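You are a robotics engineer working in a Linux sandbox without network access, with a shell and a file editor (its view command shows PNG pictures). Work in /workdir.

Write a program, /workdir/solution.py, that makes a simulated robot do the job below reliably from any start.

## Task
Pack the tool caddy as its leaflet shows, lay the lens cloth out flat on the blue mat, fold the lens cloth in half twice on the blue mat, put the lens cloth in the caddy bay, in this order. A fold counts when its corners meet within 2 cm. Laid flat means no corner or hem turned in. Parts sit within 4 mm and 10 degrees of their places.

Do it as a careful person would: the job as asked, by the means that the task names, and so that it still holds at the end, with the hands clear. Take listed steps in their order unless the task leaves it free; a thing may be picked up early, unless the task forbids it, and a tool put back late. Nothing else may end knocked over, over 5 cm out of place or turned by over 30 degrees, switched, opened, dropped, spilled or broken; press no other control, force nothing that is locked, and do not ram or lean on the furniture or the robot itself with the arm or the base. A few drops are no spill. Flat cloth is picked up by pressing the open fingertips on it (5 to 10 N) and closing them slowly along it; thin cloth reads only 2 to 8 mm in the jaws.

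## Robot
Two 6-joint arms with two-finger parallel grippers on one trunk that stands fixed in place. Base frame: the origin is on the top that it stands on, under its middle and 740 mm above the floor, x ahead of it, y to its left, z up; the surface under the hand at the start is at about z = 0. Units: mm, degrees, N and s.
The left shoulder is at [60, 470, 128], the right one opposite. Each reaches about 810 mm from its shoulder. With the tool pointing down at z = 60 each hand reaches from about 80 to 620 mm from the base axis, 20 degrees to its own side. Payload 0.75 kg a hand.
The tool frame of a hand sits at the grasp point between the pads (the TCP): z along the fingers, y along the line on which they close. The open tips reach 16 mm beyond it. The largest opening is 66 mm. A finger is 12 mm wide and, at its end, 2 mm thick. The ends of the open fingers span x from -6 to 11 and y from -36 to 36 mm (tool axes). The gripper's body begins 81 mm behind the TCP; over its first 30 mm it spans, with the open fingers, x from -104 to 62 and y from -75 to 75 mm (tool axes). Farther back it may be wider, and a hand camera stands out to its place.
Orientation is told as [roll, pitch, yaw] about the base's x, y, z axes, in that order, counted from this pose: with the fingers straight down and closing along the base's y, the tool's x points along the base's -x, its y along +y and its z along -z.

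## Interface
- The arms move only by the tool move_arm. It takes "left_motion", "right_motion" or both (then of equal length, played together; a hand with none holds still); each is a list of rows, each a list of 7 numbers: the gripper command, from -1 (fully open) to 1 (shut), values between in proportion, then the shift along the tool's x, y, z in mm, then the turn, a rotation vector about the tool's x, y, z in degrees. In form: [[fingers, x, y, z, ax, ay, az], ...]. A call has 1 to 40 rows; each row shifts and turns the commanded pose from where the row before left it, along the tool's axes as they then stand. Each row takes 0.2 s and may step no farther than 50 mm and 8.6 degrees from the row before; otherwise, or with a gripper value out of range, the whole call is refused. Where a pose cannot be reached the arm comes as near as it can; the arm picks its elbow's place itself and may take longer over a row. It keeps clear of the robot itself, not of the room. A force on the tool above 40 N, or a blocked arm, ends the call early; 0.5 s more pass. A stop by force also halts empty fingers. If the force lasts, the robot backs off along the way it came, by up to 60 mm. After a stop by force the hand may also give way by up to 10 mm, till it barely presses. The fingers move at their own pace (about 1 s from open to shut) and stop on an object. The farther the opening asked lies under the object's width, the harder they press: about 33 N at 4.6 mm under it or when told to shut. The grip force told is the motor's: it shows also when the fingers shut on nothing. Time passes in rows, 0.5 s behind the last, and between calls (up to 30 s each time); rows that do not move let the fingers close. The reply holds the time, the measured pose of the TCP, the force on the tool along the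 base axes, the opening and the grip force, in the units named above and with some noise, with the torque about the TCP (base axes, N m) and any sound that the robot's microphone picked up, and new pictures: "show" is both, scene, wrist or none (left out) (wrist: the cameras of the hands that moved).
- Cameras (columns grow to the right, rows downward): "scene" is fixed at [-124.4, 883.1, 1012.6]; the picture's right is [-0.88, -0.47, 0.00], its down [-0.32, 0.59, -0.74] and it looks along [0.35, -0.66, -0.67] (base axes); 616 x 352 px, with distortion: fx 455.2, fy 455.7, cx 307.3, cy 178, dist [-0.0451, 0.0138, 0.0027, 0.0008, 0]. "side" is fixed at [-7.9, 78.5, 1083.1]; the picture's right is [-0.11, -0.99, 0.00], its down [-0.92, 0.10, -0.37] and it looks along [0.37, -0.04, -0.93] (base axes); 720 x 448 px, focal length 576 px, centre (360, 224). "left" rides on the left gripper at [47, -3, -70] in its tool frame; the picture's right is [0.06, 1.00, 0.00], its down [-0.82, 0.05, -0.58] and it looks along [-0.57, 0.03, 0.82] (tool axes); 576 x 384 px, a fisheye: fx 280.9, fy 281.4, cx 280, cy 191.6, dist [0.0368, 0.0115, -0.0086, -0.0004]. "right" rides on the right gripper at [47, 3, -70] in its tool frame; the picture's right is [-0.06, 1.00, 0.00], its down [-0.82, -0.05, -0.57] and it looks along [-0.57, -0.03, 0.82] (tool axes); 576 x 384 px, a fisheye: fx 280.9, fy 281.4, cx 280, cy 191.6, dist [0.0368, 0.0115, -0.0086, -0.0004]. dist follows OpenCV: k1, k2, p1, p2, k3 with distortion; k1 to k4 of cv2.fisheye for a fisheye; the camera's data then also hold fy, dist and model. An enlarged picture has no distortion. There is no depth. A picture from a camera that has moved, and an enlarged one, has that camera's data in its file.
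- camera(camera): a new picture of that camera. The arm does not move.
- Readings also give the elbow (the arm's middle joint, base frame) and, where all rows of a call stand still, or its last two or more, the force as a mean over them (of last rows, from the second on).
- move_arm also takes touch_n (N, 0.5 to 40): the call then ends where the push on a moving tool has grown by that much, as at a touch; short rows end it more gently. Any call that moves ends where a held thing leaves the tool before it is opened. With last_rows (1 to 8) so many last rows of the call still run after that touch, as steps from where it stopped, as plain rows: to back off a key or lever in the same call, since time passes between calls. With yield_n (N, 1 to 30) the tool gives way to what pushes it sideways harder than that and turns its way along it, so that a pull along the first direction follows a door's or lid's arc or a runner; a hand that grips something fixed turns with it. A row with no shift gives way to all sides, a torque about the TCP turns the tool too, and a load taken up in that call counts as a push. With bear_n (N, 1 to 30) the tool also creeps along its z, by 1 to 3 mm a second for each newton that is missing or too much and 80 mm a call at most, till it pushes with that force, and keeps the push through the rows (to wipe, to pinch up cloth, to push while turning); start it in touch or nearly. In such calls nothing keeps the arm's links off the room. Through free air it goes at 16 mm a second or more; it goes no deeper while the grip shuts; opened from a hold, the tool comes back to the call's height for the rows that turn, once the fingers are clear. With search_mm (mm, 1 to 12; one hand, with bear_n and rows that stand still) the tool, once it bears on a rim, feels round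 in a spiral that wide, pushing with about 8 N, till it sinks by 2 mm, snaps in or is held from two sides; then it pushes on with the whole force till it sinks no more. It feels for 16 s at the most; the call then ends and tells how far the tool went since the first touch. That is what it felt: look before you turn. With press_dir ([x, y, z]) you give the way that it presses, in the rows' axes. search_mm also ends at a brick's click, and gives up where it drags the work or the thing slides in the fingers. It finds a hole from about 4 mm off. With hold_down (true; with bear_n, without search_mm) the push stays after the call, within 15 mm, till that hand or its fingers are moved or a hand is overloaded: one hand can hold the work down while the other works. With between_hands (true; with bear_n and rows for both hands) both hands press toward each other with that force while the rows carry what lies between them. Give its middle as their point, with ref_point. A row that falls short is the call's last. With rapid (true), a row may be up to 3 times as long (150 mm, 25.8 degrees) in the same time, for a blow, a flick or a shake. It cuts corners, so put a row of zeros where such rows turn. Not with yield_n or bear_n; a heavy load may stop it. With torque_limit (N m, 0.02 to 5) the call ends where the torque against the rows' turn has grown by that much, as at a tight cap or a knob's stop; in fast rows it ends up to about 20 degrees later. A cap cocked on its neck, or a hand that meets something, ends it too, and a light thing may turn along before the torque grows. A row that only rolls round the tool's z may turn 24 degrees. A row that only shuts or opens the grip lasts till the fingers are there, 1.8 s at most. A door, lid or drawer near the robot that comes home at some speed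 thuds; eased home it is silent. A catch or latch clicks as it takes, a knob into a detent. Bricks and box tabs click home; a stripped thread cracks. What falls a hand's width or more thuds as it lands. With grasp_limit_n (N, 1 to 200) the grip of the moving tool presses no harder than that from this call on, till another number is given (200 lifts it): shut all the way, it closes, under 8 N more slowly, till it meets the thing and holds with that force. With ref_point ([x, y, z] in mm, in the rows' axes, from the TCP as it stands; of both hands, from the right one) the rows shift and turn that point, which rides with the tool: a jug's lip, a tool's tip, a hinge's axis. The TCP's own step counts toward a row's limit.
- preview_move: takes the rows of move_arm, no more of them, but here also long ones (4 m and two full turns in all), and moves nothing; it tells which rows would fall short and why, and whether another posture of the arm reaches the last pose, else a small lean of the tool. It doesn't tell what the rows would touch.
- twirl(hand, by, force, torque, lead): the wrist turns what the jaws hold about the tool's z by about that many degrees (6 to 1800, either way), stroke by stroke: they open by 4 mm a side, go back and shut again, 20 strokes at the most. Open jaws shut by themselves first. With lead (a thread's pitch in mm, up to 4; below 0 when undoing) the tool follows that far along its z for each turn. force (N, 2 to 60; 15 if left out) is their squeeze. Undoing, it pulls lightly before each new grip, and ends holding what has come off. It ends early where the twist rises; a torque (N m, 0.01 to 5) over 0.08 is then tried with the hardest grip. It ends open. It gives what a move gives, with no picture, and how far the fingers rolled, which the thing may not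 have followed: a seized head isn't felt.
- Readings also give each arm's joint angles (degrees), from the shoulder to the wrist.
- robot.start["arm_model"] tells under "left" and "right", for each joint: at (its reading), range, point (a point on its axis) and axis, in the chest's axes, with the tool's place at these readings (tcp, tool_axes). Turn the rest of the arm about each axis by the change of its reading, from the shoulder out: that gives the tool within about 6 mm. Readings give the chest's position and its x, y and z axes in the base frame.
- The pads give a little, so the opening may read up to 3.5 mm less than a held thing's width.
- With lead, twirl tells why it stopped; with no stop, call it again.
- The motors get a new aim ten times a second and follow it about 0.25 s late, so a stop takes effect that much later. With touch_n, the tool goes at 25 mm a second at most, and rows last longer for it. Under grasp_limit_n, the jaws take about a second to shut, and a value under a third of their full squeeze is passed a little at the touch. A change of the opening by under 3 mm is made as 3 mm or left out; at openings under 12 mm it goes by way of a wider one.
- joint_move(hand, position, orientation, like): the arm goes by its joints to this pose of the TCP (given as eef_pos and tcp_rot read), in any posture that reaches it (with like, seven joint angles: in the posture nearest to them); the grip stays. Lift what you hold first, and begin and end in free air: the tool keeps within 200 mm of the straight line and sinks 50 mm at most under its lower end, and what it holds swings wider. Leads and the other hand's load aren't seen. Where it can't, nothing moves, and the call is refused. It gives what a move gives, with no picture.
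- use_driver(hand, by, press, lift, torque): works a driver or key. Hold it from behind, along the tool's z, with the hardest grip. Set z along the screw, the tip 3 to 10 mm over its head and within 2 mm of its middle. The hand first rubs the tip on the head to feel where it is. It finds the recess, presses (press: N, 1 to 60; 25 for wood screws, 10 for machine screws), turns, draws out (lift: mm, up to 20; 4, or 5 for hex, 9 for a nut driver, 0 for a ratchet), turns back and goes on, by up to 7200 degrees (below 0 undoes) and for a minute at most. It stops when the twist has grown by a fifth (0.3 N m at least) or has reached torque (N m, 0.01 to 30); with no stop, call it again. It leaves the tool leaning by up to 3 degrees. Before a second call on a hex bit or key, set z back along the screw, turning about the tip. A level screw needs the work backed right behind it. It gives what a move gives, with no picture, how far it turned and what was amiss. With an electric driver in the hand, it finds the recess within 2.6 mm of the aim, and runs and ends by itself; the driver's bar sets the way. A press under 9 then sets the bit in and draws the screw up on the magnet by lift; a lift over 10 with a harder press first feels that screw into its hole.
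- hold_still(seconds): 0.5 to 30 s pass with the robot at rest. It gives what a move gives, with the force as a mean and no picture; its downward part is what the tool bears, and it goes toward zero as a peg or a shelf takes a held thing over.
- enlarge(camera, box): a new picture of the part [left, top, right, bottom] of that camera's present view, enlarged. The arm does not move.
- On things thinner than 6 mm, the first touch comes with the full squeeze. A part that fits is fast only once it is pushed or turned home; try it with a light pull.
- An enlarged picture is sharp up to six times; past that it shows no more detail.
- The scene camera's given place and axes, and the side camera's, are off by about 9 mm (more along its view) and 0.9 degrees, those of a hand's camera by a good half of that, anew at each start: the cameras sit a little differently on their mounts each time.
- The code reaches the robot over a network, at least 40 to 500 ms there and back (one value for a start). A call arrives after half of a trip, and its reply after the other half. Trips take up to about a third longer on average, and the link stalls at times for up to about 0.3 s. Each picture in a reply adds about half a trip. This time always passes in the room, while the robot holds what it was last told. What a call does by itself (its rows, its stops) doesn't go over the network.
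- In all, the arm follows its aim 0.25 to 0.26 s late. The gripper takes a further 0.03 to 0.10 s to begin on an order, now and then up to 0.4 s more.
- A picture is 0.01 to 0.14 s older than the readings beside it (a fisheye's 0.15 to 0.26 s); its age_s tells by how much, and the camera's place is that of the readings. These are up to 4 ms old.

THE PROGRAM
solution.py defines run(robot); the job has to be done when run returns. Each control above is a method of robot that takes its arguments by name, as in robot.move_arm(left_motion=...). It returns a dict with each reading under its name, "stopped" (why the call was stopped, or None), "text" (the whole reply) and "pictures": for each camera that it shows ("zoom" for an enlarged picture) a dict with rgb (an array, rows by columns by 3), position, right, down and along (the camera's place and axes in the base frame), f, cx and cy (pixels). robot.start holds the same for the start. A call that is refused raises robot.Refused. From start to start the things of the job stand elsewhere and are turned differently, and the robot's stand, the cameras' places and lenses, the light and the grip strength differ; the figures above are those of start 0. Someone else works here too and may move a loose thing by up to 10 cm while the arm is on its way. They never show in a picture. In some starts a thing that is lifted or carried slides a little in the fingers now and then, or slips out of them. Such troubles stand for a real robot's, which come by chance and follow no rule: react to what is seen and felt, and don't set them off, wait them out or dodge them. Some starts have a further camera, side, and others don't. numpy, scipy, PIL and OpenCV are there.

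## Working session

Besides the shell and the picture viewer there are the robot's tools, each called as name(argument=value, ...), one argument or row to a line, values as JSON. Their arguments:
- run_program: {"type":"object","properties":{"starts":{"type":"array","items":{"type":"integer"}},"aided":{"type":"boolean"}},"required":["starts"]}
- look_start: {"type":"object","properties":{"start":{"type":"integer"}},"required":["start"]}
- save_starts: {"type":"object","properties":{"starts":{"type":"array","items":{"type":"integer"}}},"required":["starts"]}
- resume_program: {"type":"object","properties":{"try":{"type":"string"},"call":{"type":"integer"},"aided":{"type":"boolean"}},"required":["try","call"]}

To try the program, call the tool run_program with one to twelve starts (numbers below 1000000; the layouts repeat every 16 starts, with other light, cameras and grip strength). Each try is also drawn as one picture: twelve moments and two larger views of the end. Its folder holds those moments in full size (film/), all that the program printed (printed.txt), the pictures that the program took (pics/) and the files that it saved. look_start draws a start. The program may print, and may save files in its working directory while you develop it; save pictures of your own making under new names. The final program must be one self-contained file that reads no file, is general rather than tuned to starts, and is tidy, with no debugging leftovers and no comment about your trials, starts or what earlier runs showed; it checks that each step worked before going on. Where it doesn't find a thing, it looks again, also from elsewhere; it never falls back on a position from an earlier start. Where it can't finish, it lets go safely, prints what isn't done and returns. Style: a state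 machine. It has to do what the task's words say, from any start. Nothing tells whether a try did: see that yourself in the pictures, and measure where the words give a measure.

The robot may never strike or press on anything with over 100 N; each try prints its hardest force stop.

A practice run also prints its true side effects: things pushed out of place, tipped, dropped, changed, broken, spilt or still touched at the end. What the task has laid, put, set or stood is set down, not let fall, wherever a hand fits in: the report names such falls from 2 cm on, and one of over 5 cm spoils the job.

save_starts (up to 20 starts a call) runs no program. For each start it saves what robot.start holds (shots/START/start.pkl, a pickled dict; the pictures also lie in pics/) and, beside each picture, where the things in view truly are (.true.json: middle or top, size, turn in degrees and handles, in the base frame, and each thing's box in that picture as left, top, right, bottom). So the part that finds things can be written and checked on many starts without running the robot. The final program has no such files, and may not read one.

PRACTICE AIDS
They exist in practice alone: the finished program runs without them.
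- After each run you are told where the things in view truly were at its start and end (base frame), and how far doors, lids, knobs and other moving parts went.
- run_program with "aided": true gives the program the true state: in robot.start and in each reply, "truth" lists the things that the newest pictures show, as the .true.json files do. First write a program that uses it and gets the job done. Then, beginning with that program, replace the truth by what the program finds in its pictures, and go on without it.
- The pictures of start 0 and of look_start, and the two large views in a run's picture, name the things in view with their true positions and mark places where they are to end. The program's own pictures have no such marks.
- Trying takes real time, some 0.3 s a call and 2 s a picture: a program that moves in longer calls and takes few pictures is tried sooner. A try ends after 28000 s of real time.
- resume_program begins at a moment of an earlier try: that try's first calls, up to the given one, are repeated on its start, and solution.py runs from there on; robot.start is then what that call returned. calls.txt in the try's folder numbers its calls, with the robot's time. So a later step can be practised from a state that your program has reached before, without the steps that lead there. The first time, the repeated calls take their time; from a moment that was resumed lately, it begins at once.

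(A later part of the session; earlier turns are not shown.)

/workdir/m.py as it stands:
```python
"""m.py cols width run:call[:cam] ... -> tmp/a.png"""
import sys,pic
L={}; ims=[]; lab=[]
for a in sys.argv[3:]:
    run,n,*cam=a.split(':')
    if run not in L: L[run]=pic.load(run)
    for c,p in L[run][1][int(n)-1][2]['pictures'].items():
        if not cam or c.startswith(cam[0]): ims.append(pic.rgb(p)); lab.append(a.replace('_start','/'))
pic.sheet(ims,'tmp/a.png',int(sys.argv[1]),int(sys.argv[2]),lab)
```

View /workdir/tmp/a.png

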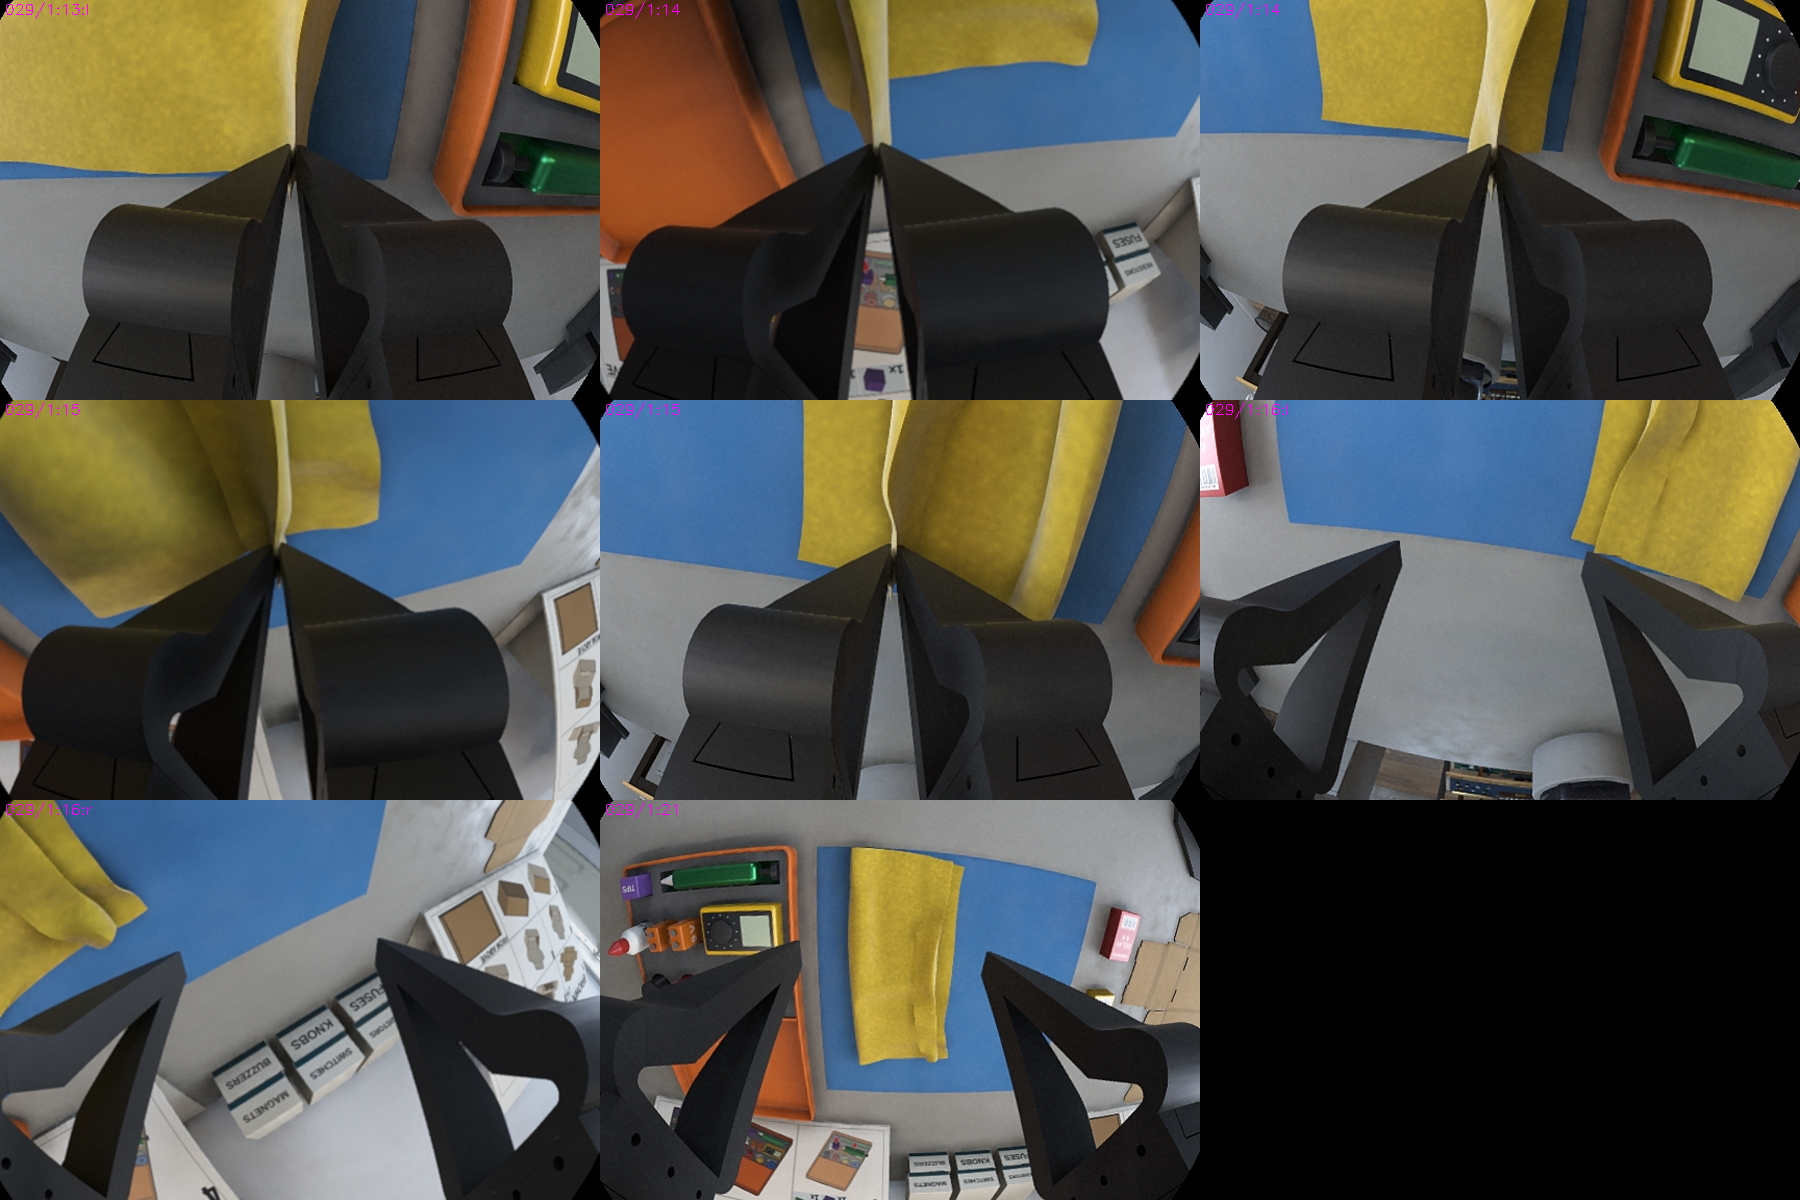

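```bash
cd /workdir; python3 m.py 3 1800 029_start1:29 029_start1:31 029_start1:32:l 029_start1:37
```

```text
(no output)
```

View /workdir/tmp/a.png

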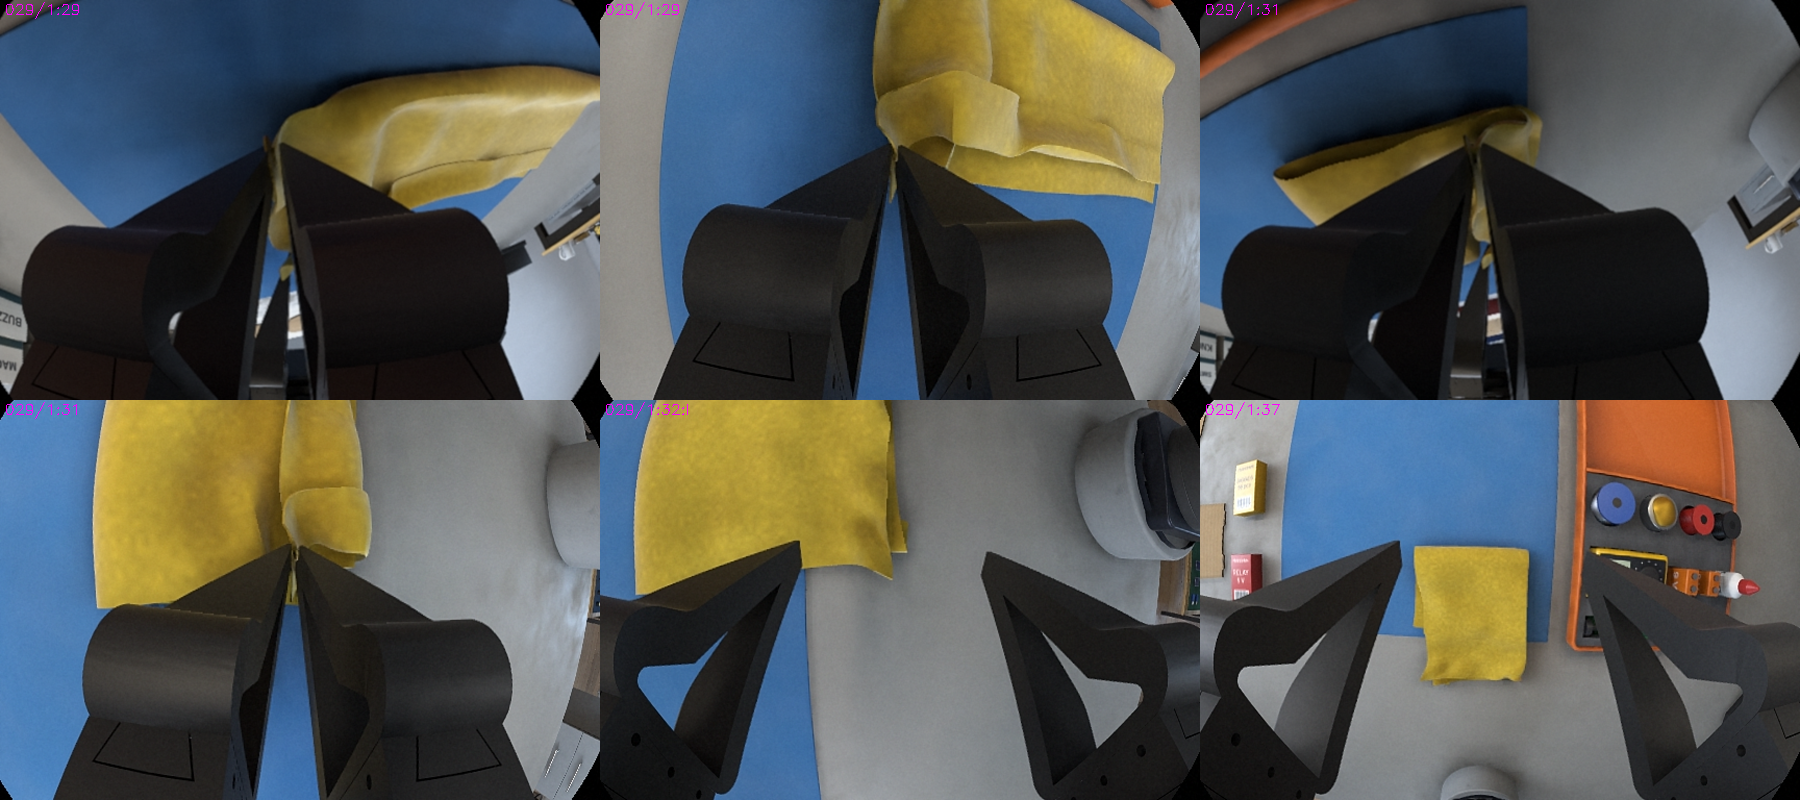

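```bash
cd /workdir; cat src/c_robot.py
```

```text
# ---------------------------------------------------------------- the robot

UPPER_ARM, FOREARM, HAND_LENGTH, ELBOW_OFFSET = 305.9, 300.0, 199.7, 11.22
JOINT_LOW = np.array([-170.0, -100.0, 15.0, -80.0, 8.0, -168.0])
JOINT_HIGH = np.array([170.0, 68.0, 172.0, 80.0, 123.0, 168.0])
WIDEST, FULL_STRETCH = 66.0, 588.0
CAMERA_PLACE = np.array([47.0, 0.0, -70.0])

# A finger in tool axes, with y counted outward from its gripping face.
TIP = np.array([3.9, 0.0, 15.0])
TIP_NEAR, TIP_FAR = np.array([8.86, 1.62, 15.0]), np.array([-1.03, -0.1, 15.0])
RISE_NEAR, RISE_FAR = np.array([0.2, 0.446, -1.0]), np.array([-0.363, 0.103, -1.0])
FINGER = [
    Solid([(near[0] if a else far[0], near[1] if b else far[1], near[2])
           for near, far in ((TIP_NEAR + d * RISE_NEAR, TIP_FAR + d * RISE_FAR) for d in (0, 80))
           for a in (0, 1) for b in (0, 1)]),
    Solid(np.vstack([grid((-20, 19), (6, 27), (-35,)), grid((-26, 29), (7, 33), (-47,)),
                     grid((-30, 29), (9, 40), (-65,)), grid((-30, 20), (9, 42), (-81,))])),
]
# The rest of the hand: the fingers' rail, the block on its back, the camera and the wrist.
HAND_BOXES = (((-25, 25), (-75, 75), (-108, -81)), ((-104, -20), (-27, 27), (-135, -81)),
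              ((30, 62), (-17, 17), (-100, -64)), ((-32, 32), (-36, 36), (-215, -100)))
HAND = [block(*box, spacing=500) for box in HAND_BOXES]
HAND_POINTS = np.vstack([grid(*(np.linspace(a, b, int((b - a) / 15) + 2) for a, b in box)) for box in HAND_BOXES])


def finger_frames(opening):
    return [frame((0, sign * opening / 2, 0), np.diag([1.0, sign, 1.0])) for sign in (-1, 1)]


def hand_points(tool, opening):
    """Points all over a hand at a pose."""
    fingers = [apply(place, solid.points[::2]) for place in finger_frames(opening) for solid in FINGER]
    return apply(tool, np.vstack(fingers + [HAND_POINTS]))


def hand_solids(tool, opening):
    fingers = [solid.placed(tool @ place) for place in finger_frames(opening) for solid in FINGER]
    return fingers + [solid.placed(tool) for solid in HAND]


def hand_gap(tool, opening, large, small=()):
    """Least distance from a hand to large and to small solids."""
    near = [solid for solid in small if solid.distance(tool[None, :3, 3])[0] < 150]
    points = hand_points(tool, opening)
    gap = clearance(points, [*large, *near])
    if near:
        gap = min(gap, clearance(np.vstack([solid.points for solid in near]), hand_solids(tool, opening)))
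    return gap


def fingers_at(point, yaw, lean=0.0, roll=0.0, opening=0.0):
    """Tool pose with the fingertips' middle over a point and their lowest corner at its height.

    The fingers lean toward where the camera looks, and roll to the left of that.
    """
    ahead = about_z(yaw)[:, 0]
    rotation = turn(ahead * roll) @ hand_pose((0, 0, 0), yaw, ahead[:2] * lean)[:3, :3]
    lift = 5 * abs(rotation[2, 0]) + opening / 2 * abs(rotation[2, 1])
    return frame(point + lift * UP - rotation @ TIP, rotation)


def gaze(target, distance, yaw, ahead=0.0, aside=0.0, slant=42.0):
    """Tool pose from which the hand's camera sees a target, slant degrees off the fingers' line.

    The fingers lean by ahead toward where the camera looks, and by aside to the left of that.
    """
    rotation = hand_pose((0, 0, 0), yaw, about_z(yaw) @ (ahead, aside, 0))[:3, :3]
    sight = about_y(-slant)[:, 2]
    return frame(target - rotation @ (distance * sight + CAMERA_PLACE), rotation)


def forward(shoulder, joints, lengths=(UPPER_ARM, FOREARM)):
    """Tool pose at the six joint angles, from the waist to the wrist's twist."""
    waist = about_z(joints[0])
    forearm = waist @ about_y(joints[1] + joints[2])
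    hand = forearm @ about_z(joints[3]) @ about_y(joints[4]) @ about_z(joints[5])
    elbow = shoulder + lengths[0] * (waist @ about_y(joints[1] + ELBOW_OFFSET))[:, 2]
    return frame(elbow + lengths[1] * forearm[:, 2] + HAND_LENGTH * hand[:, 2], hand)


def backward(shoulder, pose, lengths=(UPPER_ARM, FOREARM)):
    """Joint angles for a tool pose, elbow up. Out of reach, the arm is stretched toward it."""
    wrist = pose[:3, 3] - HAND_LENGTH * pose[:3, 2] - shoulder
    reach = np.linalg.norm(wrist)
    slope = np.degrees(np.arctan2(np.hypot(wrist[0], wrist[1]), wrist[2]))
    upper, fore = (np.degrees(np.arccos(np.clip((a * a + reach ** 2 - b * b) / (2 * a * reach), -1, 1)))
                   for a, b in (lengths, lengths[::-1]))
    hand = (about_z(heading(wrist)) @ about_y(slope + fore)).T @ pose[:3, :3]
    return np.array([heading(wrist), slope - upper - ELBOW_OFFSET, upper + fore + ELBOW_OFFSET,
                     heading(hand[:, 2]), tilt_of(hand), heading((-hand[2, 0], hand[2, 1]))])


def loads(joints):
    """Rough torque of the arm's own weight on each joint, in N m."""
    upper, fore = np.radians([joints[1] + ELBOW_OFFSET, joints[1] + joints[2]])
    roll, pitch = np.radians(joints[3:5])
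    hand = np.sin(fore) * np.cos(pitch) + np.cos(fore) * np.cos(roll) * np.sin(pitch)
    elbow = 3.5 * np.sin(fore) + 0.7 * hand
    on_pitch = np.sin(fore) * np.cos(roll) * np.cos(pitch) + np.cos(fore) * np.sin(pitch)
    on_roll = -np.sin(fore) * np.sin(roll) * np.sin(pitch)
    return np.array([0, elbow + 6.3 * np.sin(upper), elbow, 0.7 * on_roll, 0.7 * on_pitch, 0])


class Calibration:
    """Kalman filter over what the readings leave out, and over the places of caddy and mat.

    An arm's errors are its joint offsets, the shift and tilt of its foot, the shift and turn of
    its camera's mount, the sag of its joints under load, and the lengths of its two links.
    """

    ARM_GUESS = np.r_[np.zeros(20), -0.45, -0.48, 0.0, 0.4, 1.0]
    ARM_SPREAD = np.r_[1.0, 0.7, 0.7, 2.5, 2.5, 3.0, 5, 5, 2, 0.3, 0.3, 5, 5, 5, 0.45, 0.45, 0.45,
                       0.001, 0.05, 0.1, 0.3, 0.3, 0.001, 1.0, 1.0]
    WOBBLE = np.array([0.4, 0.4, 0.4, 0.1, 0.1, 0.1])

    def __init__(self, start):
        size = len(self.ARM_SPREAD)
        self.part = {"right": slice(0, size), "left": slice(size, 2 * size),
                     "caddy": slice(2 * size, 2 * size + 3), "mat": slice(2 * size + 3, 2 * size + 6)}
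        self.state = np.r_[self.ARM_GUESS, self.ARM_GUESS, np.zeros(6)]
        self.covariance = np.diag(np.r_[self.ARM_SPREAD, self.ARM_SPREAD, np.ones(6)] ** 2)
        self.shoulder, self.mount = {}, {}
        for side in ("left", "right"):
            self.shoulder[side] = np.add(start["arm_model"][side]["point"][1], start["chest position"])
            data = start["pictures"][side]
            axes = Rotation.from_matrix(np.c_[data["right"], data["down"], data["along"]])
            self.mount[side] = inverse(read_pose(start, side)) @ frame(data["position"], axes.as_matrix())

    def _arm(self, side, state=None):
        errors = (self.state if state is None else state)[self.part[side]]
        foot = frame(self.shoulder[side] + errors[6:9], turn(np.r_[errors[9:11], 0]))
        return errors[:6], errors[17:23], foot, errors[23:25] + (UPPER_ARM, FOREARM)

    def tool(self, side, joints, state=None):
        """Where the tool truly is when the joints read so."""
        offsets, sag, foot, lengths = self._arm(side, state)
        return foot @ forward(0.0, joints + offsets + sag * loads(joints + offsets), lengths)

    def joints(self, side, tool):
        """What the joints must read for the tool to truly be at a pose."""
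        offsets, sag, foot, lengths = self._arm(side)
        joints = backward(0.0, inverse(foot) @ tool, lengths)
        return joints - sag * loads(joints) - offsets

    def camera_in_tool(self, side, state=None):
        errors = (self.state if state is None else state)[self.part[side]]
        return frame(self.mount[side][:3, 3] + errors[11:14], turn(errors[14:17]) @ self.mount[side][:3, :3])

    def place(self, name, state=None):
        return upright(*(self.state if state is None else state)[self.part[name]])

    def put(self, name, pose, spread=(12.0, 12.0, 3.0)):
        """Forgets where a thing was and takes it to be near a pose."""
        part = self.part[name]
        self.state[part] = pose[0, 3], pose[1, 3], yaw_of(pose)
        self.covariance[part, :] = self.covariance[:, part] = 0
        self.covariance[part, part] = np.diag(np.square(spread))

    def loosen(self, name, spread):
        """Allows for a thing having been nudged."""
        self.covariance[self.part[name], self.part[name]] += np.diag(np.square(spread))

    def refresh(self, picture):
        picture.tool = self.tool(picture.side, picture.joints)
        picture.camera = picture.tool @ self.camera_in_tool(picture.side)

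    def expect(self, picture, thing):
        """Expected pose of a thing in a picture, its covariance, and its slopes to the state.

        The thing is "caddy", "mat", "fingers", or a pose that is taken as exact.
        """
        self.refresh(picture)

        def seen(state, wobble=np.zeros(6)):
            mount = self.camera_in_tool(picture.side, state)
            if isinstance(thing, str) and thing == "fingers":
                return inverse(mount @ step(0.1 * wobble))
            target = self.place(thing, state) if isinstance(thing, str) else thing
            return inverse(self.tool(picture.side, picture.joints, state) @ step(wobble) @ mount) @ target

        now = seen(self.state)
        slopes = np.stack([step_between(now, seen(self.state + 0.01 * axis)) / 0.01
                           for axis in np.eye(len(self.state))], 1)
        noise = np.stack([step_between(now, seen(self.state, axis)) for axis in np.diag(self.WOBBLE)], 1)
        return picture.camera @ now, slopes @ self.covariance @ slopes.T + noise @ noise.T, slopes

    def learn(self, fit, spread, slopes):
        gain = self.covariance @ slopes.T @ np.linalg.inv(spread)
        self.state = self.state + gain @ fit.change
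        self.covariance = self.covariance - gain @ (spread - fit.spread) @ gain.T


def read_pose(reply, side):
    rotation = Rotation.from_euler("xyz", reply[side + "_tcp_rot"], degrees=True).as_matrix()
    return frame(reply[side + "_eef_pos"], rotation @ POINTING_DOWN)


class Friction:
    """How far each joint's command must lead it to move it, either way. Learnt on the go."""

    BASE = np.array([[-0.11, -0.68, -0.2, -0.1, -0.22, -0.1], [0.11, 0.26, 0.08, 0.1, 0.24, 0.1]])
    PER_LOAD = np.array([[0, -0.25, -0.18, 0, 0, 0], [0, -0.07, 0.0, 0, 0, 0]])

    def __init__(self):
        self.learnt = np.zeros((2, 6))

    def lead(self, joints, ways):
        """Leads for joints that turn down (-1), rest (0) or turn up (1)."""
        down, up = self.BASE + self.PER_LOAD * loads(joints) + self.learnt
        return (up + down) / 2 + ways * np.maximum(up - down, 0) / 2

    def learn(self, wanted, reached, ways):
        for row, way in enumerate((-1, 1)):
            self.learnt[row] += 0.2 * (ways == way) * np.clip(wanted - reached, -0.4, 0.4)
        self.learnt = np.clip(self.learnt, -1.2, 1.2)


class Arm:
    """One arm, moved in true poses."""

    def __init__(self, robot, calibration, side):
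        self.robot, self.calibration, self.side = robot, calibration, side
        self.shoulder = calibration.shoulder[side]
        self.friction = Friction()
        self.grip = -1.0
        self.read(robot.start)
        self.lose_aim()

    def read(self, reply):
        self.joints = backward(self.shoulder, read_pose(reply, self.side))
        self.opening = reply[self.side + "_grip_width"]
        self.squeeze = reply[self.side + "_grip_force"]
        self.force = np.array(reply.get(self.side + "_mean force") or reply[self.side + "_force"])

    @property
    def pose(self):
        return self.calibration.tool(self.side, self.joints)

    @property
    def tip(self):
        return apply(self.pose, TIP)

    @property
    def solids(self):
        return hand_solids(self.pose, self.opening)

    def reaches(self, pose):
        joints = self.calibration.joints(self.side, pose)
        return bool((joints >= JOINT_LOW).all() and (joints <= JOINT_HIGH).all())

    def stretch(self, pose):
        """Distance from the shoulder to the wrist."""
        return np.linalg.norm(pose[:3, 3] - HAND_LENGTH * pose[:3, 2] - self.shoulder)

    def at_ease(self, pose):
        return self.stretch(pose) < FULL_STRETCH and self.reaches(pose)

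    def foot_gap(self, pose, opening):
        """About how much nearer to its own foot the arm would still let the hand come."""
        balls = apply(pose, np.array([(0, 20 + opening / 2, -32), (0, -20 - opening / 2, -32), (-10, 0, -180)]))
        offsets = balls - level([self.shoulder] * 3, 0) - np.minimum(balls[:, 2:], 45) * UP
        return (np.linalg.norm(offsets, axis=1) - (138, 138, 212)).min()

    def eased(self, pose):
        """The pose, leaning outward or inward about the fingertips as far as it takes to reach it."""
        tip = apply(pose, TIP)
        axis = np.cross(unit((tip - self.shoulder) * (1, 1, 0)), UP)
        leaning = (frame(tip, turn(axis * angle) @ pose[:3, :3]) @ frame(-TIP)
                   for angle in sorted(span(44, 2), key=abs))
        return next(filter(self.at_ease, leaning), pose)

    def twist(self, pose):
        return self.calibration.joints(self.side, pose)[5]

    def set_opening(self, width):
        self.grip = float(np.clip(1 - 2 * width / WIDEST, -1, 1))

    def lose_aim(self):
        """After a stop, the arm's command is only known to be near where the arm is."""
        self.aim, self.lost = self.joints.copy(), True

    def reset_aim(self):
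        """Gives the arm a known command again."""
        aim = self.joints + self.friction.lead(self.joints, 0)
        pose = forward(self.shoulder, aim)
        angles = Rotation.from_matrix(pose[:3, :3] @ POINTING_DOWN).as_euler("xyz", degrees=True)
        try:
            reply = self.robot.joint_move(hand=self.side, position=pose[:3, 3].tolist(), orientation=angles.tolist())
        except self.robot.Refused:
            return
        self.read(reply)
        self.aim, self.lost = aim, bool(reply["stopped"])

    def _polar(self, pose):
        """Bearing, radius, height, lean and twist of a pose, as seen from the shoulder."""
        offset = pose[:3, 3] - self.shoulder
        hand = about_z(-heading(offset)) @ pose[:3, :3]
        axis = np.cross(-UP, hand[:, 2])
        lean = unit(axis) * np.degrees(np.arctan2(np.linalg.norm(axis), -hand[2, 2]))
        twist = yaw_of(POINTING_DOWN @ turn(-lean) @ hand)
        twist += 360 * round((self.twist(pose) - twist) / 360)
        return np.r_[heading(offset), np.hypot(*offset[:2]), offset[2], lean, twist]

    def line(self, start, end, pace, swing=False, count=None):
        """Poses from start to end, pace apart: straight, or swinging round the shoulder."""
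        a, b = self._polar(start), self._polar(end)
        length = max(np.linalg.norm(end[:3, 3] - start[:3, 3]), swing * abs(b[0] - a[0]) * 5)
        turning = np.linalg.norm(b[3:] - a[3:]) + abs(b[0] - a[0]) * swing
        poses = []
        for share in np.linspace(0, 1, (count or int(max(length / pace, turning / 7)) + 1) + 1)[1:]:
            c = a + share * (b - a)
            position = self.shoulder + about_z(c[0]) @ (c[1], 0, c[2])
            if not swing:
                position = start[:3, 3] + share * (end[:3, 3] - start[:3, 3])
            bearing = about_z(heading(position - self.shoulder))
            poses.append(frame(position, bearing @ turn(c[3:6]) @ POINTING_DOWN @ about_z(c[6])))
        return poses

    def routes(self, start, end, pace):
        """Ways of swinging from start to end: the direct one, then others that keep nearer the shoulder."""
        offsets = [(pose[:3, 3] - self.shoulder) * (1, 1, 0) for pose in (start, end)]
        for pull in (0, 70, 140, 220):
            most = max(250.0, max(map(np.linalg.norm, offsets)) - pull)
            inner = [self.eased(moved(pose, unit(offset) * min(0.0, most - np.linalg.norm(offset)))) if pull else pose
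                     for pose, offset in zip((start, end), offsets)]
            corners = [start, *inner, end]
            yield [pose for a, b in zip(corners, corners[1:]) if not np.allclose(a, b)
                   for pose in self.line(a, b, pace, swing=True)] or [end]

    def through(self, poses, pace, swing=False):
        corners = [self.pose] + list(poses)
        return [pose for a, b in zip(corners, corners[1:]) for pose in self.line(a, b, pace, swing)]

    @property
    def stiffness(self):
        """Force in N with which the tool presses for each mm that it is sent into the table."""
        return min(5.0, 3.5e5 / np.sum((self.pose[:2, 3] - self.shoulder[:2]) ** 2))

    def aims(self, poses, relax=True):
        """Joint commands that lead the arm along the poses; relaxed, it ends without any lead."""
        anchor, ways, aims = self.joints.copy(), np.zeros(6), []
        for pose in poses:
            joints = np.clip(self.calibration.joints(self.side, pose), JOINT_LOW - 2, JOINT_HIGH + 2)
            turning = np.abs(joints - anchor) > 0.04
            ways = np.where(turning, np.sign(joints - anchor), ways)
            anchor = np.where(turning, joints, anchor)
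            aims.append(joints + self.friction.lead(joints, ways))
        self.wanted = joints, ways
        return aims + [aims[-1]] * 2 + [joints + self.friction.lead(joints, 0 if relax else ways)]

    def rows(self, start, end, count):
        poses = [forward(self.shoulder, joints) for joints in np.linspace(start, end, count + 1)]
        return np.array([step_between(a, b) for a, b in zip(poses, poses[1:])])

    def picture(self, reply):
        tool = self.pose
        return Picture(reply["pictures"][self.side], self.side, self.joints, self.opening, tool,
                       tool @ self.calibration.camera_in_tool(self.side))


class Body:
    """Both arms, and the calls that move them."""

    def __init__(self, robot):
        self.robot = robot
        self.calibration = Calibration(robot.start)
        self.left, self.right = (Arm(robot, self.calibration, side) for side in ("left", "right"))
        self.reply = robot.start

    def play(self, aims, look=False, grips=None, **options):
        """Plays joint commands, a list for each arm, together. Tells whether they ran through."""
        rows = {arm: [] for arm in aims}
        last = {arm: arm.aim for arm in aims}
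        for index in range(max(map(len, aims.values()))):
            goal = {arm: path[min(index, len(path) - 1)] for arm, path in aims.items()}
            for count in itertools.count(1):
                pieces = {arm: arm.rows(last[arm], goal[arm], count) for arm in aims}
                if all((np.linalg.norm(piece.reshape(-1, 2, 3), axis=2) < (45.0, 8.0)).all() for piece in pieces.values()):
                    break
            for arm in aims:
                if grips and arm in grips:
                    arm.grip = float(grips[arm][min(index, len(grips[arm]) - 1)])
                rows[arm] += [[arm.grip] + row for row in pieces[arm].round(5).tolist()]
            last = goal
        total = len(next(iter(rows.values())))
        for first in range(0, total, 40):
            call = {arm.side + "_motion": rows[arm][first:first + 40] for arm in aims}
            if look and first + 40 >= total:
                call["show"] = "wrist"
            self.take(self.robot.move_arm(**call, **options))
            if self.reply["stopped"] or "out of reach" in self.reply["text"]:
                for arm in aims:
                    arm.lose_aim()
                return False
        for arm in aims:
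            arm.aim = last[arm]
        return True

    def take(self, reply):
        self.reply = reply
        self.left.read(reply)
        self.right.read(reply)

    def follow(self, paths, look=False, free=True, **options):
        """Leads each arm along its poses. In free air, the outcome teaches it its friction."""
        for arm in paths:
            if free and arm.lost:
                arm.reset_aim()
        done = self.play({arm: arm.aims(poses, free) for arm, poses in paths.items()}, look, **options)
        for arm in paths:
            if done and free and not arm.lost:
                arm.friction.learn(arm.wanted[0], arm.joints, arm.wanted[1])
        return done

    def move(self, arm, *poses, pace=25.0, swing=False, **options):
        return self.follow({arm: arm.through(poses, pace, swing)}, **options)

    def settle(self, arm, pose, across=0.5, along=1.0, angle=0.4, tries=6):
        """Corrects the tool's pose in small moves until it is as close as asked."""
        for _ in range(tries + 1):
            shift = pose[:3, 3] - arm.pose[:3, 3]
            twist = np.linalg.norm(step_between(arm.pose, pose)[3:])
            if np.hypot(*shift[:2]) < across and abs(shift[2]) < along and twist < angle:
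                return True
            if not self.move(arm, pose, pace=8):
                break
        return False

    def wait(self, arm, rows=1, **options):
        return self.play({arm: [arm.aim] * rows}, **options)

    def grip(self, arms, width, rows=3, **options):
        """Moves the fingers evenly to a width, and gives them the time to get there."""
        starts = {arm: arm.grip for arm in arms}
        for arm in arms:
            arm.set_opening(width)
        grips = {arm: np.linspace(starts[arm], arm.grip, rows + 1)[1:] for arm in arms}
        return self.play({arm: [arm.aim] * (rows + 2) for arm in arms}, grips=grips, **options)

    def look(self, arm):
        """A picture from the arm's camera, with the arm at rest."""
        while arm.side not in self.reply.get("pictures", ()) or self.reply is self.robot.start:
            self.wait(arm, look=True)
        picture = arm.picture(self.reply)
        self.reply = {**self.reply, "pictures": {name: data for name, data in self.reply["pictures"].items()
                                                 if name != arm.side}}
        return picture
```

```bash
cd /workdir; cat src/f_workplace.py; sed -n 1,75p src/b_vision.py; grep -n "^def \|^class " src/a_geometry.py src/b_vision.py src/d_fixtures.py src/e_parts.py | cut -c1-150
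```

```text
# ---------------------------------------------------------------- getting ready

# The leaflet's stand and the wall, in the axes of the caddy, which stands in front of them.
WALL = block((382, 500), (-900, 1200), (0, 900), 500)
LEAFLET = Solid(np.vstack([grid((196, 390), (-192, 235), (0,)), grid((348, 390), (-192, 235), (258,))]), 500)
ARM_FOOT = [Solid(np.vstack([ring(radius, 0, 16), ring(radius, height, 16)]), 500)
            for radius, height in ((106, 12), (72, 230))]
CADDY = block(*zip(-CADDY_HALF, CADDY_HALF), (0, RIM_TOP), 500)


class Workplace(Body):
    """The robot at its table: it finds caddy and mat there, and calibrates its arms by them."""

    TRAVEL = 130.0          # the tool passes over everything on the table at this height
    CADDY_VIEWS = ((260, 100, -10, 10), (260, -20, -10, -10), (260, 60, 5, -15), (220, 140, -25, 0),
                   (220, -60, -20, 0), (200, 10, -25, 15))
    MAT_VIEWS = ((380, -40, -20, 0), (330, -100, -15, 10), (330, 20, -15, -10), (300, -60, 0, -15),
                 (300, -140, -25, 0))

    def __init__(self, robot):
        super().__init__(robot)
        self.locator = Locator(self.calibration)
        self.backdrop, self.right_edge = [], None

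    @property
    def caddy(self):
        return self.calibration.place("caddy")

    @property
    def mat(self):
        return self.calibration.place("mat")

    @property
    def furniture(self):
        """The backdrop and the feet of the arms."""
        return self.backdrop + [solid.placed(frame(arm.shoulder * (1, 1, 0)))
                                for arm in (self.left, self.right) for solid in ARM_FOOT]

    def travel(self, arm, pose, look=False, pace=40.0, height=TRAVEL):
        """Swings the hand to a pose, over the things on the table."""
        ends = [raised(end, max(0.0, height - end[2, 3])) for end in (arm.pose, pose)]
        swing = max(arm.routes(*ends, pace),
                    key=lambda route: min(25, *(clearance(apply(tool, HAND_POINTS), self.backdrop) for tool in route)))
        path = arm.line(arm.pose, ends[0], pace / 2) + swing
        return self.follow({arm: path + arm.line(ends[1], pose, pace / 2)}, look)

    def park(self, arm):
        self.travel(arm, hand_pose(arm.shoulder * (1, 0.92, 0) + (240, 0, 210), 0))

    def make_room(self, arm, point):
        """Takes the other hand out of the way of one that is to work at a point."""
        other = self.left if arm is self.right else self.right
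        if abs(other.tip[1] - point[1]) < 300:
            self.travel(other, hand_pose((260, point[1] + np.sign(other.shoulder[1]) * 340, 190), 0))

    def view(self, arm, pose):
        self.travel(arm, pose, look=True, height=min(self.TRAVEL, max(pose[2, 3], arm.pose[2, 3])))
        return self.look(arm)

    def views(self, arm, poses):
        """Pictures from those of the poses that the arm reaches."""
        return (self.view(arm, pose) for pose in poses if arm.reaches(pose))

    def calibrate_right(self):
        arm = self.right
        sweep = [gaze((330, y, 20), 400, yaw, -15) for y, yaw in ((-140, 50), (-20, 70), (-330, 15), (-140, 100))]
        if not any(self.locator.find_caddy(picture) for picture in self.views(arm, sweep)):
            raise Failed("the caddy was not found")
        pockets = apply(self.caddy, (-85, 0, 20))
        fits = [self.locator.caddy(picture)
                for picture in self.views(arm, [gaze(pockets, *view) for view in self.CADDY_VIEWS])]
        sweep = [gaze((370, y, 0), 420, yaw, -5) for y, yaw in ((140, 70), (200, 90), (40, 50))]
        if not any(self.locator.find_mat(picture) for picture in self.views(arm, sweep)):
            raise Failed("the mat was not found")
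        for picture in self.views(arm, [gaze(self.mat[:3, 3], 330, 50, -10)]):
            self.locator.mat(picture)
        if sum(map(bool, fits)) < 3 or not self.find_fingers(arm):
            raise Failed("the right arm could not be calibrated")

    def calibrate_left(self):
        poses = [gaze(self.mat[:3, 3], *view) for view in self.MAT_VIEWS]
        fits = [self.locator.mat(picture) for picture in self.views(self.left, poses)]
        if sum(map(bool, fits)) < 3 or not self.find_fingers(self.left):
            raise Failed("the left arm could not be calibrated")

    def find_fingers(self, arm):
        """Looks at the fingers against the mat."""
        bearing = heading(self.mat[:3, 3] - arm.shoulder)
        spot = self.mat[:3, 3] - about_z(bearing) @ (60, 0, 0)
        poses = [gaze(spot, 200, bearing, ahead, slant=34) for ahead in range(0, 31, 5)]
        pose = next(filter(arm.reaches, poses), poses[-1])
        fits = []
        for width in (24, WIDEST):
            arm.set_opening(width)
            self.travel(arm, pose, height=pose[2, 3])
            self.wait(arm, 4, look=True)
            fits.append(self.locator.fingers(self.look(arm)))
        return any(fits)

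    def get_ready(self):
        self.park(self.left)
        self.calibrate_right()
        self.backdrop = [solid.placed(self.caddy) for solid in (LEAFLET, WALL)]
        self.right_edge = self.caddy[1, 3] - 470
        self.park(self.right)
        self.calibrate_left()
        self.park(self.left)


# ---------------------------------------------------------------- pictures

HUES = {"red": (338, 369), "orange": (9, 34), "yellow": (37, 68), "green": (90, 178),
        "blue": (195, 243), "purple": (250, 300)}


def sample(image, pixels):
    """Bilinear values of an image at an array of (column, row) places."""
    pixels = np.asarray(pixels, np.float32)
    flat = pixels.reshape(-1, 2)
    width = 1024
    flat = np.vstack([flat, np.zeros((width - len(flat) % width, 2), np.float32)])
    values = cv2.remap(image, flat.reshape(-1, width, 2), None, cv2.INTER_LINEAR,
                       borderMode=cv2.BORDER_REPLICATE)
    values = values.reshape((-1,) + image.shape[2:])[:pixels.size // 2]
    return values.reshape(pixels.shape[:-1] + image.shape[2:])


def ramp(values, low, high):
    return np.clip((values - low) / (high - low), 0, 1).astype(np.float32)


class Picture:
    """A hand camera's picture with the hand's state when it was taken."""

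    def __init__(self, data, side, joints, opening, tool, camera):
        self.side, self.joints, self.opening = side, joints, opening
        self.tool, self.camera = tool, camera
        self.focal = np.array([data["f"], data.get("fy", data["f"])])
        self.centre = np.array([data["cx"], data["cy"]])
        self.bend = np.r_[np.asarray(data["dist"], float)[3::-1], 1.0]
        self.size = np.array(data["rgb"].shape[1::-1])
        self.rgb = self._balanced(cv2.GaussianBlur(data["rgb"].astype(np.float32), (0, 0), 0.7))
        self.contrast = 16 * np.sqrt(self.rgb)
        self.hue, self.saturation, self.value = cv2.split(cv2.cvtColor(self.rgb, cv2.COLOR_RGB2HSV))

    @staticmethod
    def _balanced(rgb):
        """Takes out the colour cast, so that the grey top comes out grey."""
        pixels = rgb[::4, ::4].reshape(-1, 3) + 1
        pixels = pixels[(pixels.min(1) > 45) & (pixels.max(1) < 240)]
        gain = np.ones(3, np.float32)
        for limit in (0.3, 0.15):
            shown = pixels * gain
            grey = pixels[shown.min(1) > (1 - limit) * shown.max(1)]
            if len(grey) > 200:
                gain = 1 / np.median(grey / grey.mean(1, keepdims=True), axis=0)
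        return rgb * gain

    @cached_property
    def colours(self):
        """How surely each pixel has each colour, from 0 to 1."""
        vivid = ramp(self.saturation, 0.18, 0.32) * ramp(self.value, 18, 34)
        maps = {name: vivid * ramp((high - low) / 2 - np.abs(wrap(self.hue - (low + high) / 2)), -2, 2)
                for name, (low, high) in HUES.items()}
        maps["plain"] = 1 - ramp(self.saturation, 0.28, 0.42) * ramp(self.value, 18, 34)
        shade = self.value / self._ground(1 - vivid)
        maps["dark"] = ramp(shade, 0.76, 0.58) * maps["plain"]
        maps["light"] = ramp(shade, 1.05, 1.3) * maps["plain"]
        return maps

    def _ground(self, grey):
        """Brightness that the bare top has about each pixel."""
        value, grey = self.value[::4, ::4], grey[::4, ::4]
        ground = np.quantile(value[grey >= np.median(grey)], 0.65)
        for _ in range(4):
            weight = 1e-3 + grey * (value > 0.72 * ground) * (value < 1.3 * ground)
            ground = blurred(weight * value, 8) / blurred(weight, 8)
        return cv2.resize(ground + 1, self.value.shape[::-1])

    def pixels(self, local):
        """Pixels of points given in the camera's axes."""
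        radius = np.hypot(local[..., 0], local[..., 1]) + 1e-9
src/a_geometry.py:20:class Failed(Exception):
src/a_geometry.py:30:def turn(vector):
src/a_geometry.py:35:def turn_vector(matrix):
src/a_geometry.py:40:def about_y(angle):
src/a_geometry.py:45:def about_z(angle):
src/a_geometry.py:50:def frame(position=(0, 0, 0), rotation=None):
src/a_geometry.py:58:def upright(x, y, yaw=0.0, z=0.0):
src/a_geometry.py:62:def levelled(pose, z=0.0):
src/a_geometry.py:66:def inverse(pose):
src/a_geometry.py:70:def apply(pose, points):
src/a_geometry.py:74:def step(six):
src/a_geometry.py:79:def step_between(start, end):
src/a_geometry.py:85:def moved(pose, shift):
src/a_geometry.py:89:def raised(pose, height):
src/a_geometry.py:93:def unit(vectors):
src/a_geometry.py:98:def heading(vector):
src/a_geometry.py:102:def yaw_of(pose):
src/a_geometry.py:106:def tilt_of(pose):
src/a_geometry.py:110:def wrap(angle, period=360.0):
src/a_geometry.py:114:def grid(*axes):
src/a_geometry.py:119:def span(reach, spacing):
src/a_geometry.py:125:def hand_pose(position, yaw, lean=(0.0, 0.0)):
src/a_geometry.py:130:class Solid:
src/a_geometry.py:184:def ring(radius, height, sides):
src/a_geometry.py:189:def drum(*levels):
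src/a_geometry.py:195:def block(xs, ys, zs, spacing=2.5):
src/a_geometry.py:199:def clearance(points, solids):
src/a_geometry.py:204:def hidden_by(solids, eye, points, margin=1.0):
src/b_vision.py:9:def sample(image, pixels):
src/b_vision.py:21:def ramp(values, low, high):
src/b_vision.py:25:class Picture:
src/b_vision.py:131:class Fit:
src/b_vision.py:139:def fit_edges(picture, edges, expected, spread, start=None, reaches=(6, 4, 3, 2, 2), masked=None):
src/b_vision.py:181:def best_pose(picture, poses, marks):
src/b_vision.py:196:def steps(sixes):
src/b_vision.py:204:def search(picture, pose, spread, marks, count=1500, rounds=4):
src/b_vision.py:215:def blurred(image, pixels):
src/d_fixtures.py:13:class Pocket:
src/d_fixtures.py:47:def rectangle(half, spacing):
src/d_fixtures.py:58:def level(points, height):
src/d_fixtures.py:76:def caddy_edges(eye, filled=()):
src/d_fixtures.py:89:def caddy_marks(picture, blur):
src/d_fixtures.py:106:def mat_edges(eye):
src/d_fixtures.py:111:def mat_marks(picture, blur):
src/d_fixtures.py:117:def finger_outline(opening):
src/d_fixtures.py:129:def top_view(picture, image, low, high, cell, height=0.0):
src/d_fixtures.py:137:def find_flat(picture, marks, yaws, low=(-150, -900), high=(950, 900), cell=6.0, count=1, allowed=None):
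src/d_fixtures.py:166:class Locator:
src/e_parts.py:5:def rounded_block(length, width, height, radius):
src/e_parts.py:13:def rod(height, *levels, sides=16):
src/e_parts.py:19:def disc(radius, height, x=0.0, y=0.0):
src/e_parts.py:23:def patch(xs, ys, height):
src/e_parts.py:28:class Shape:
src/e_parts.py:99:class Sighting:
src/e_parts.py:105:class Search:
```

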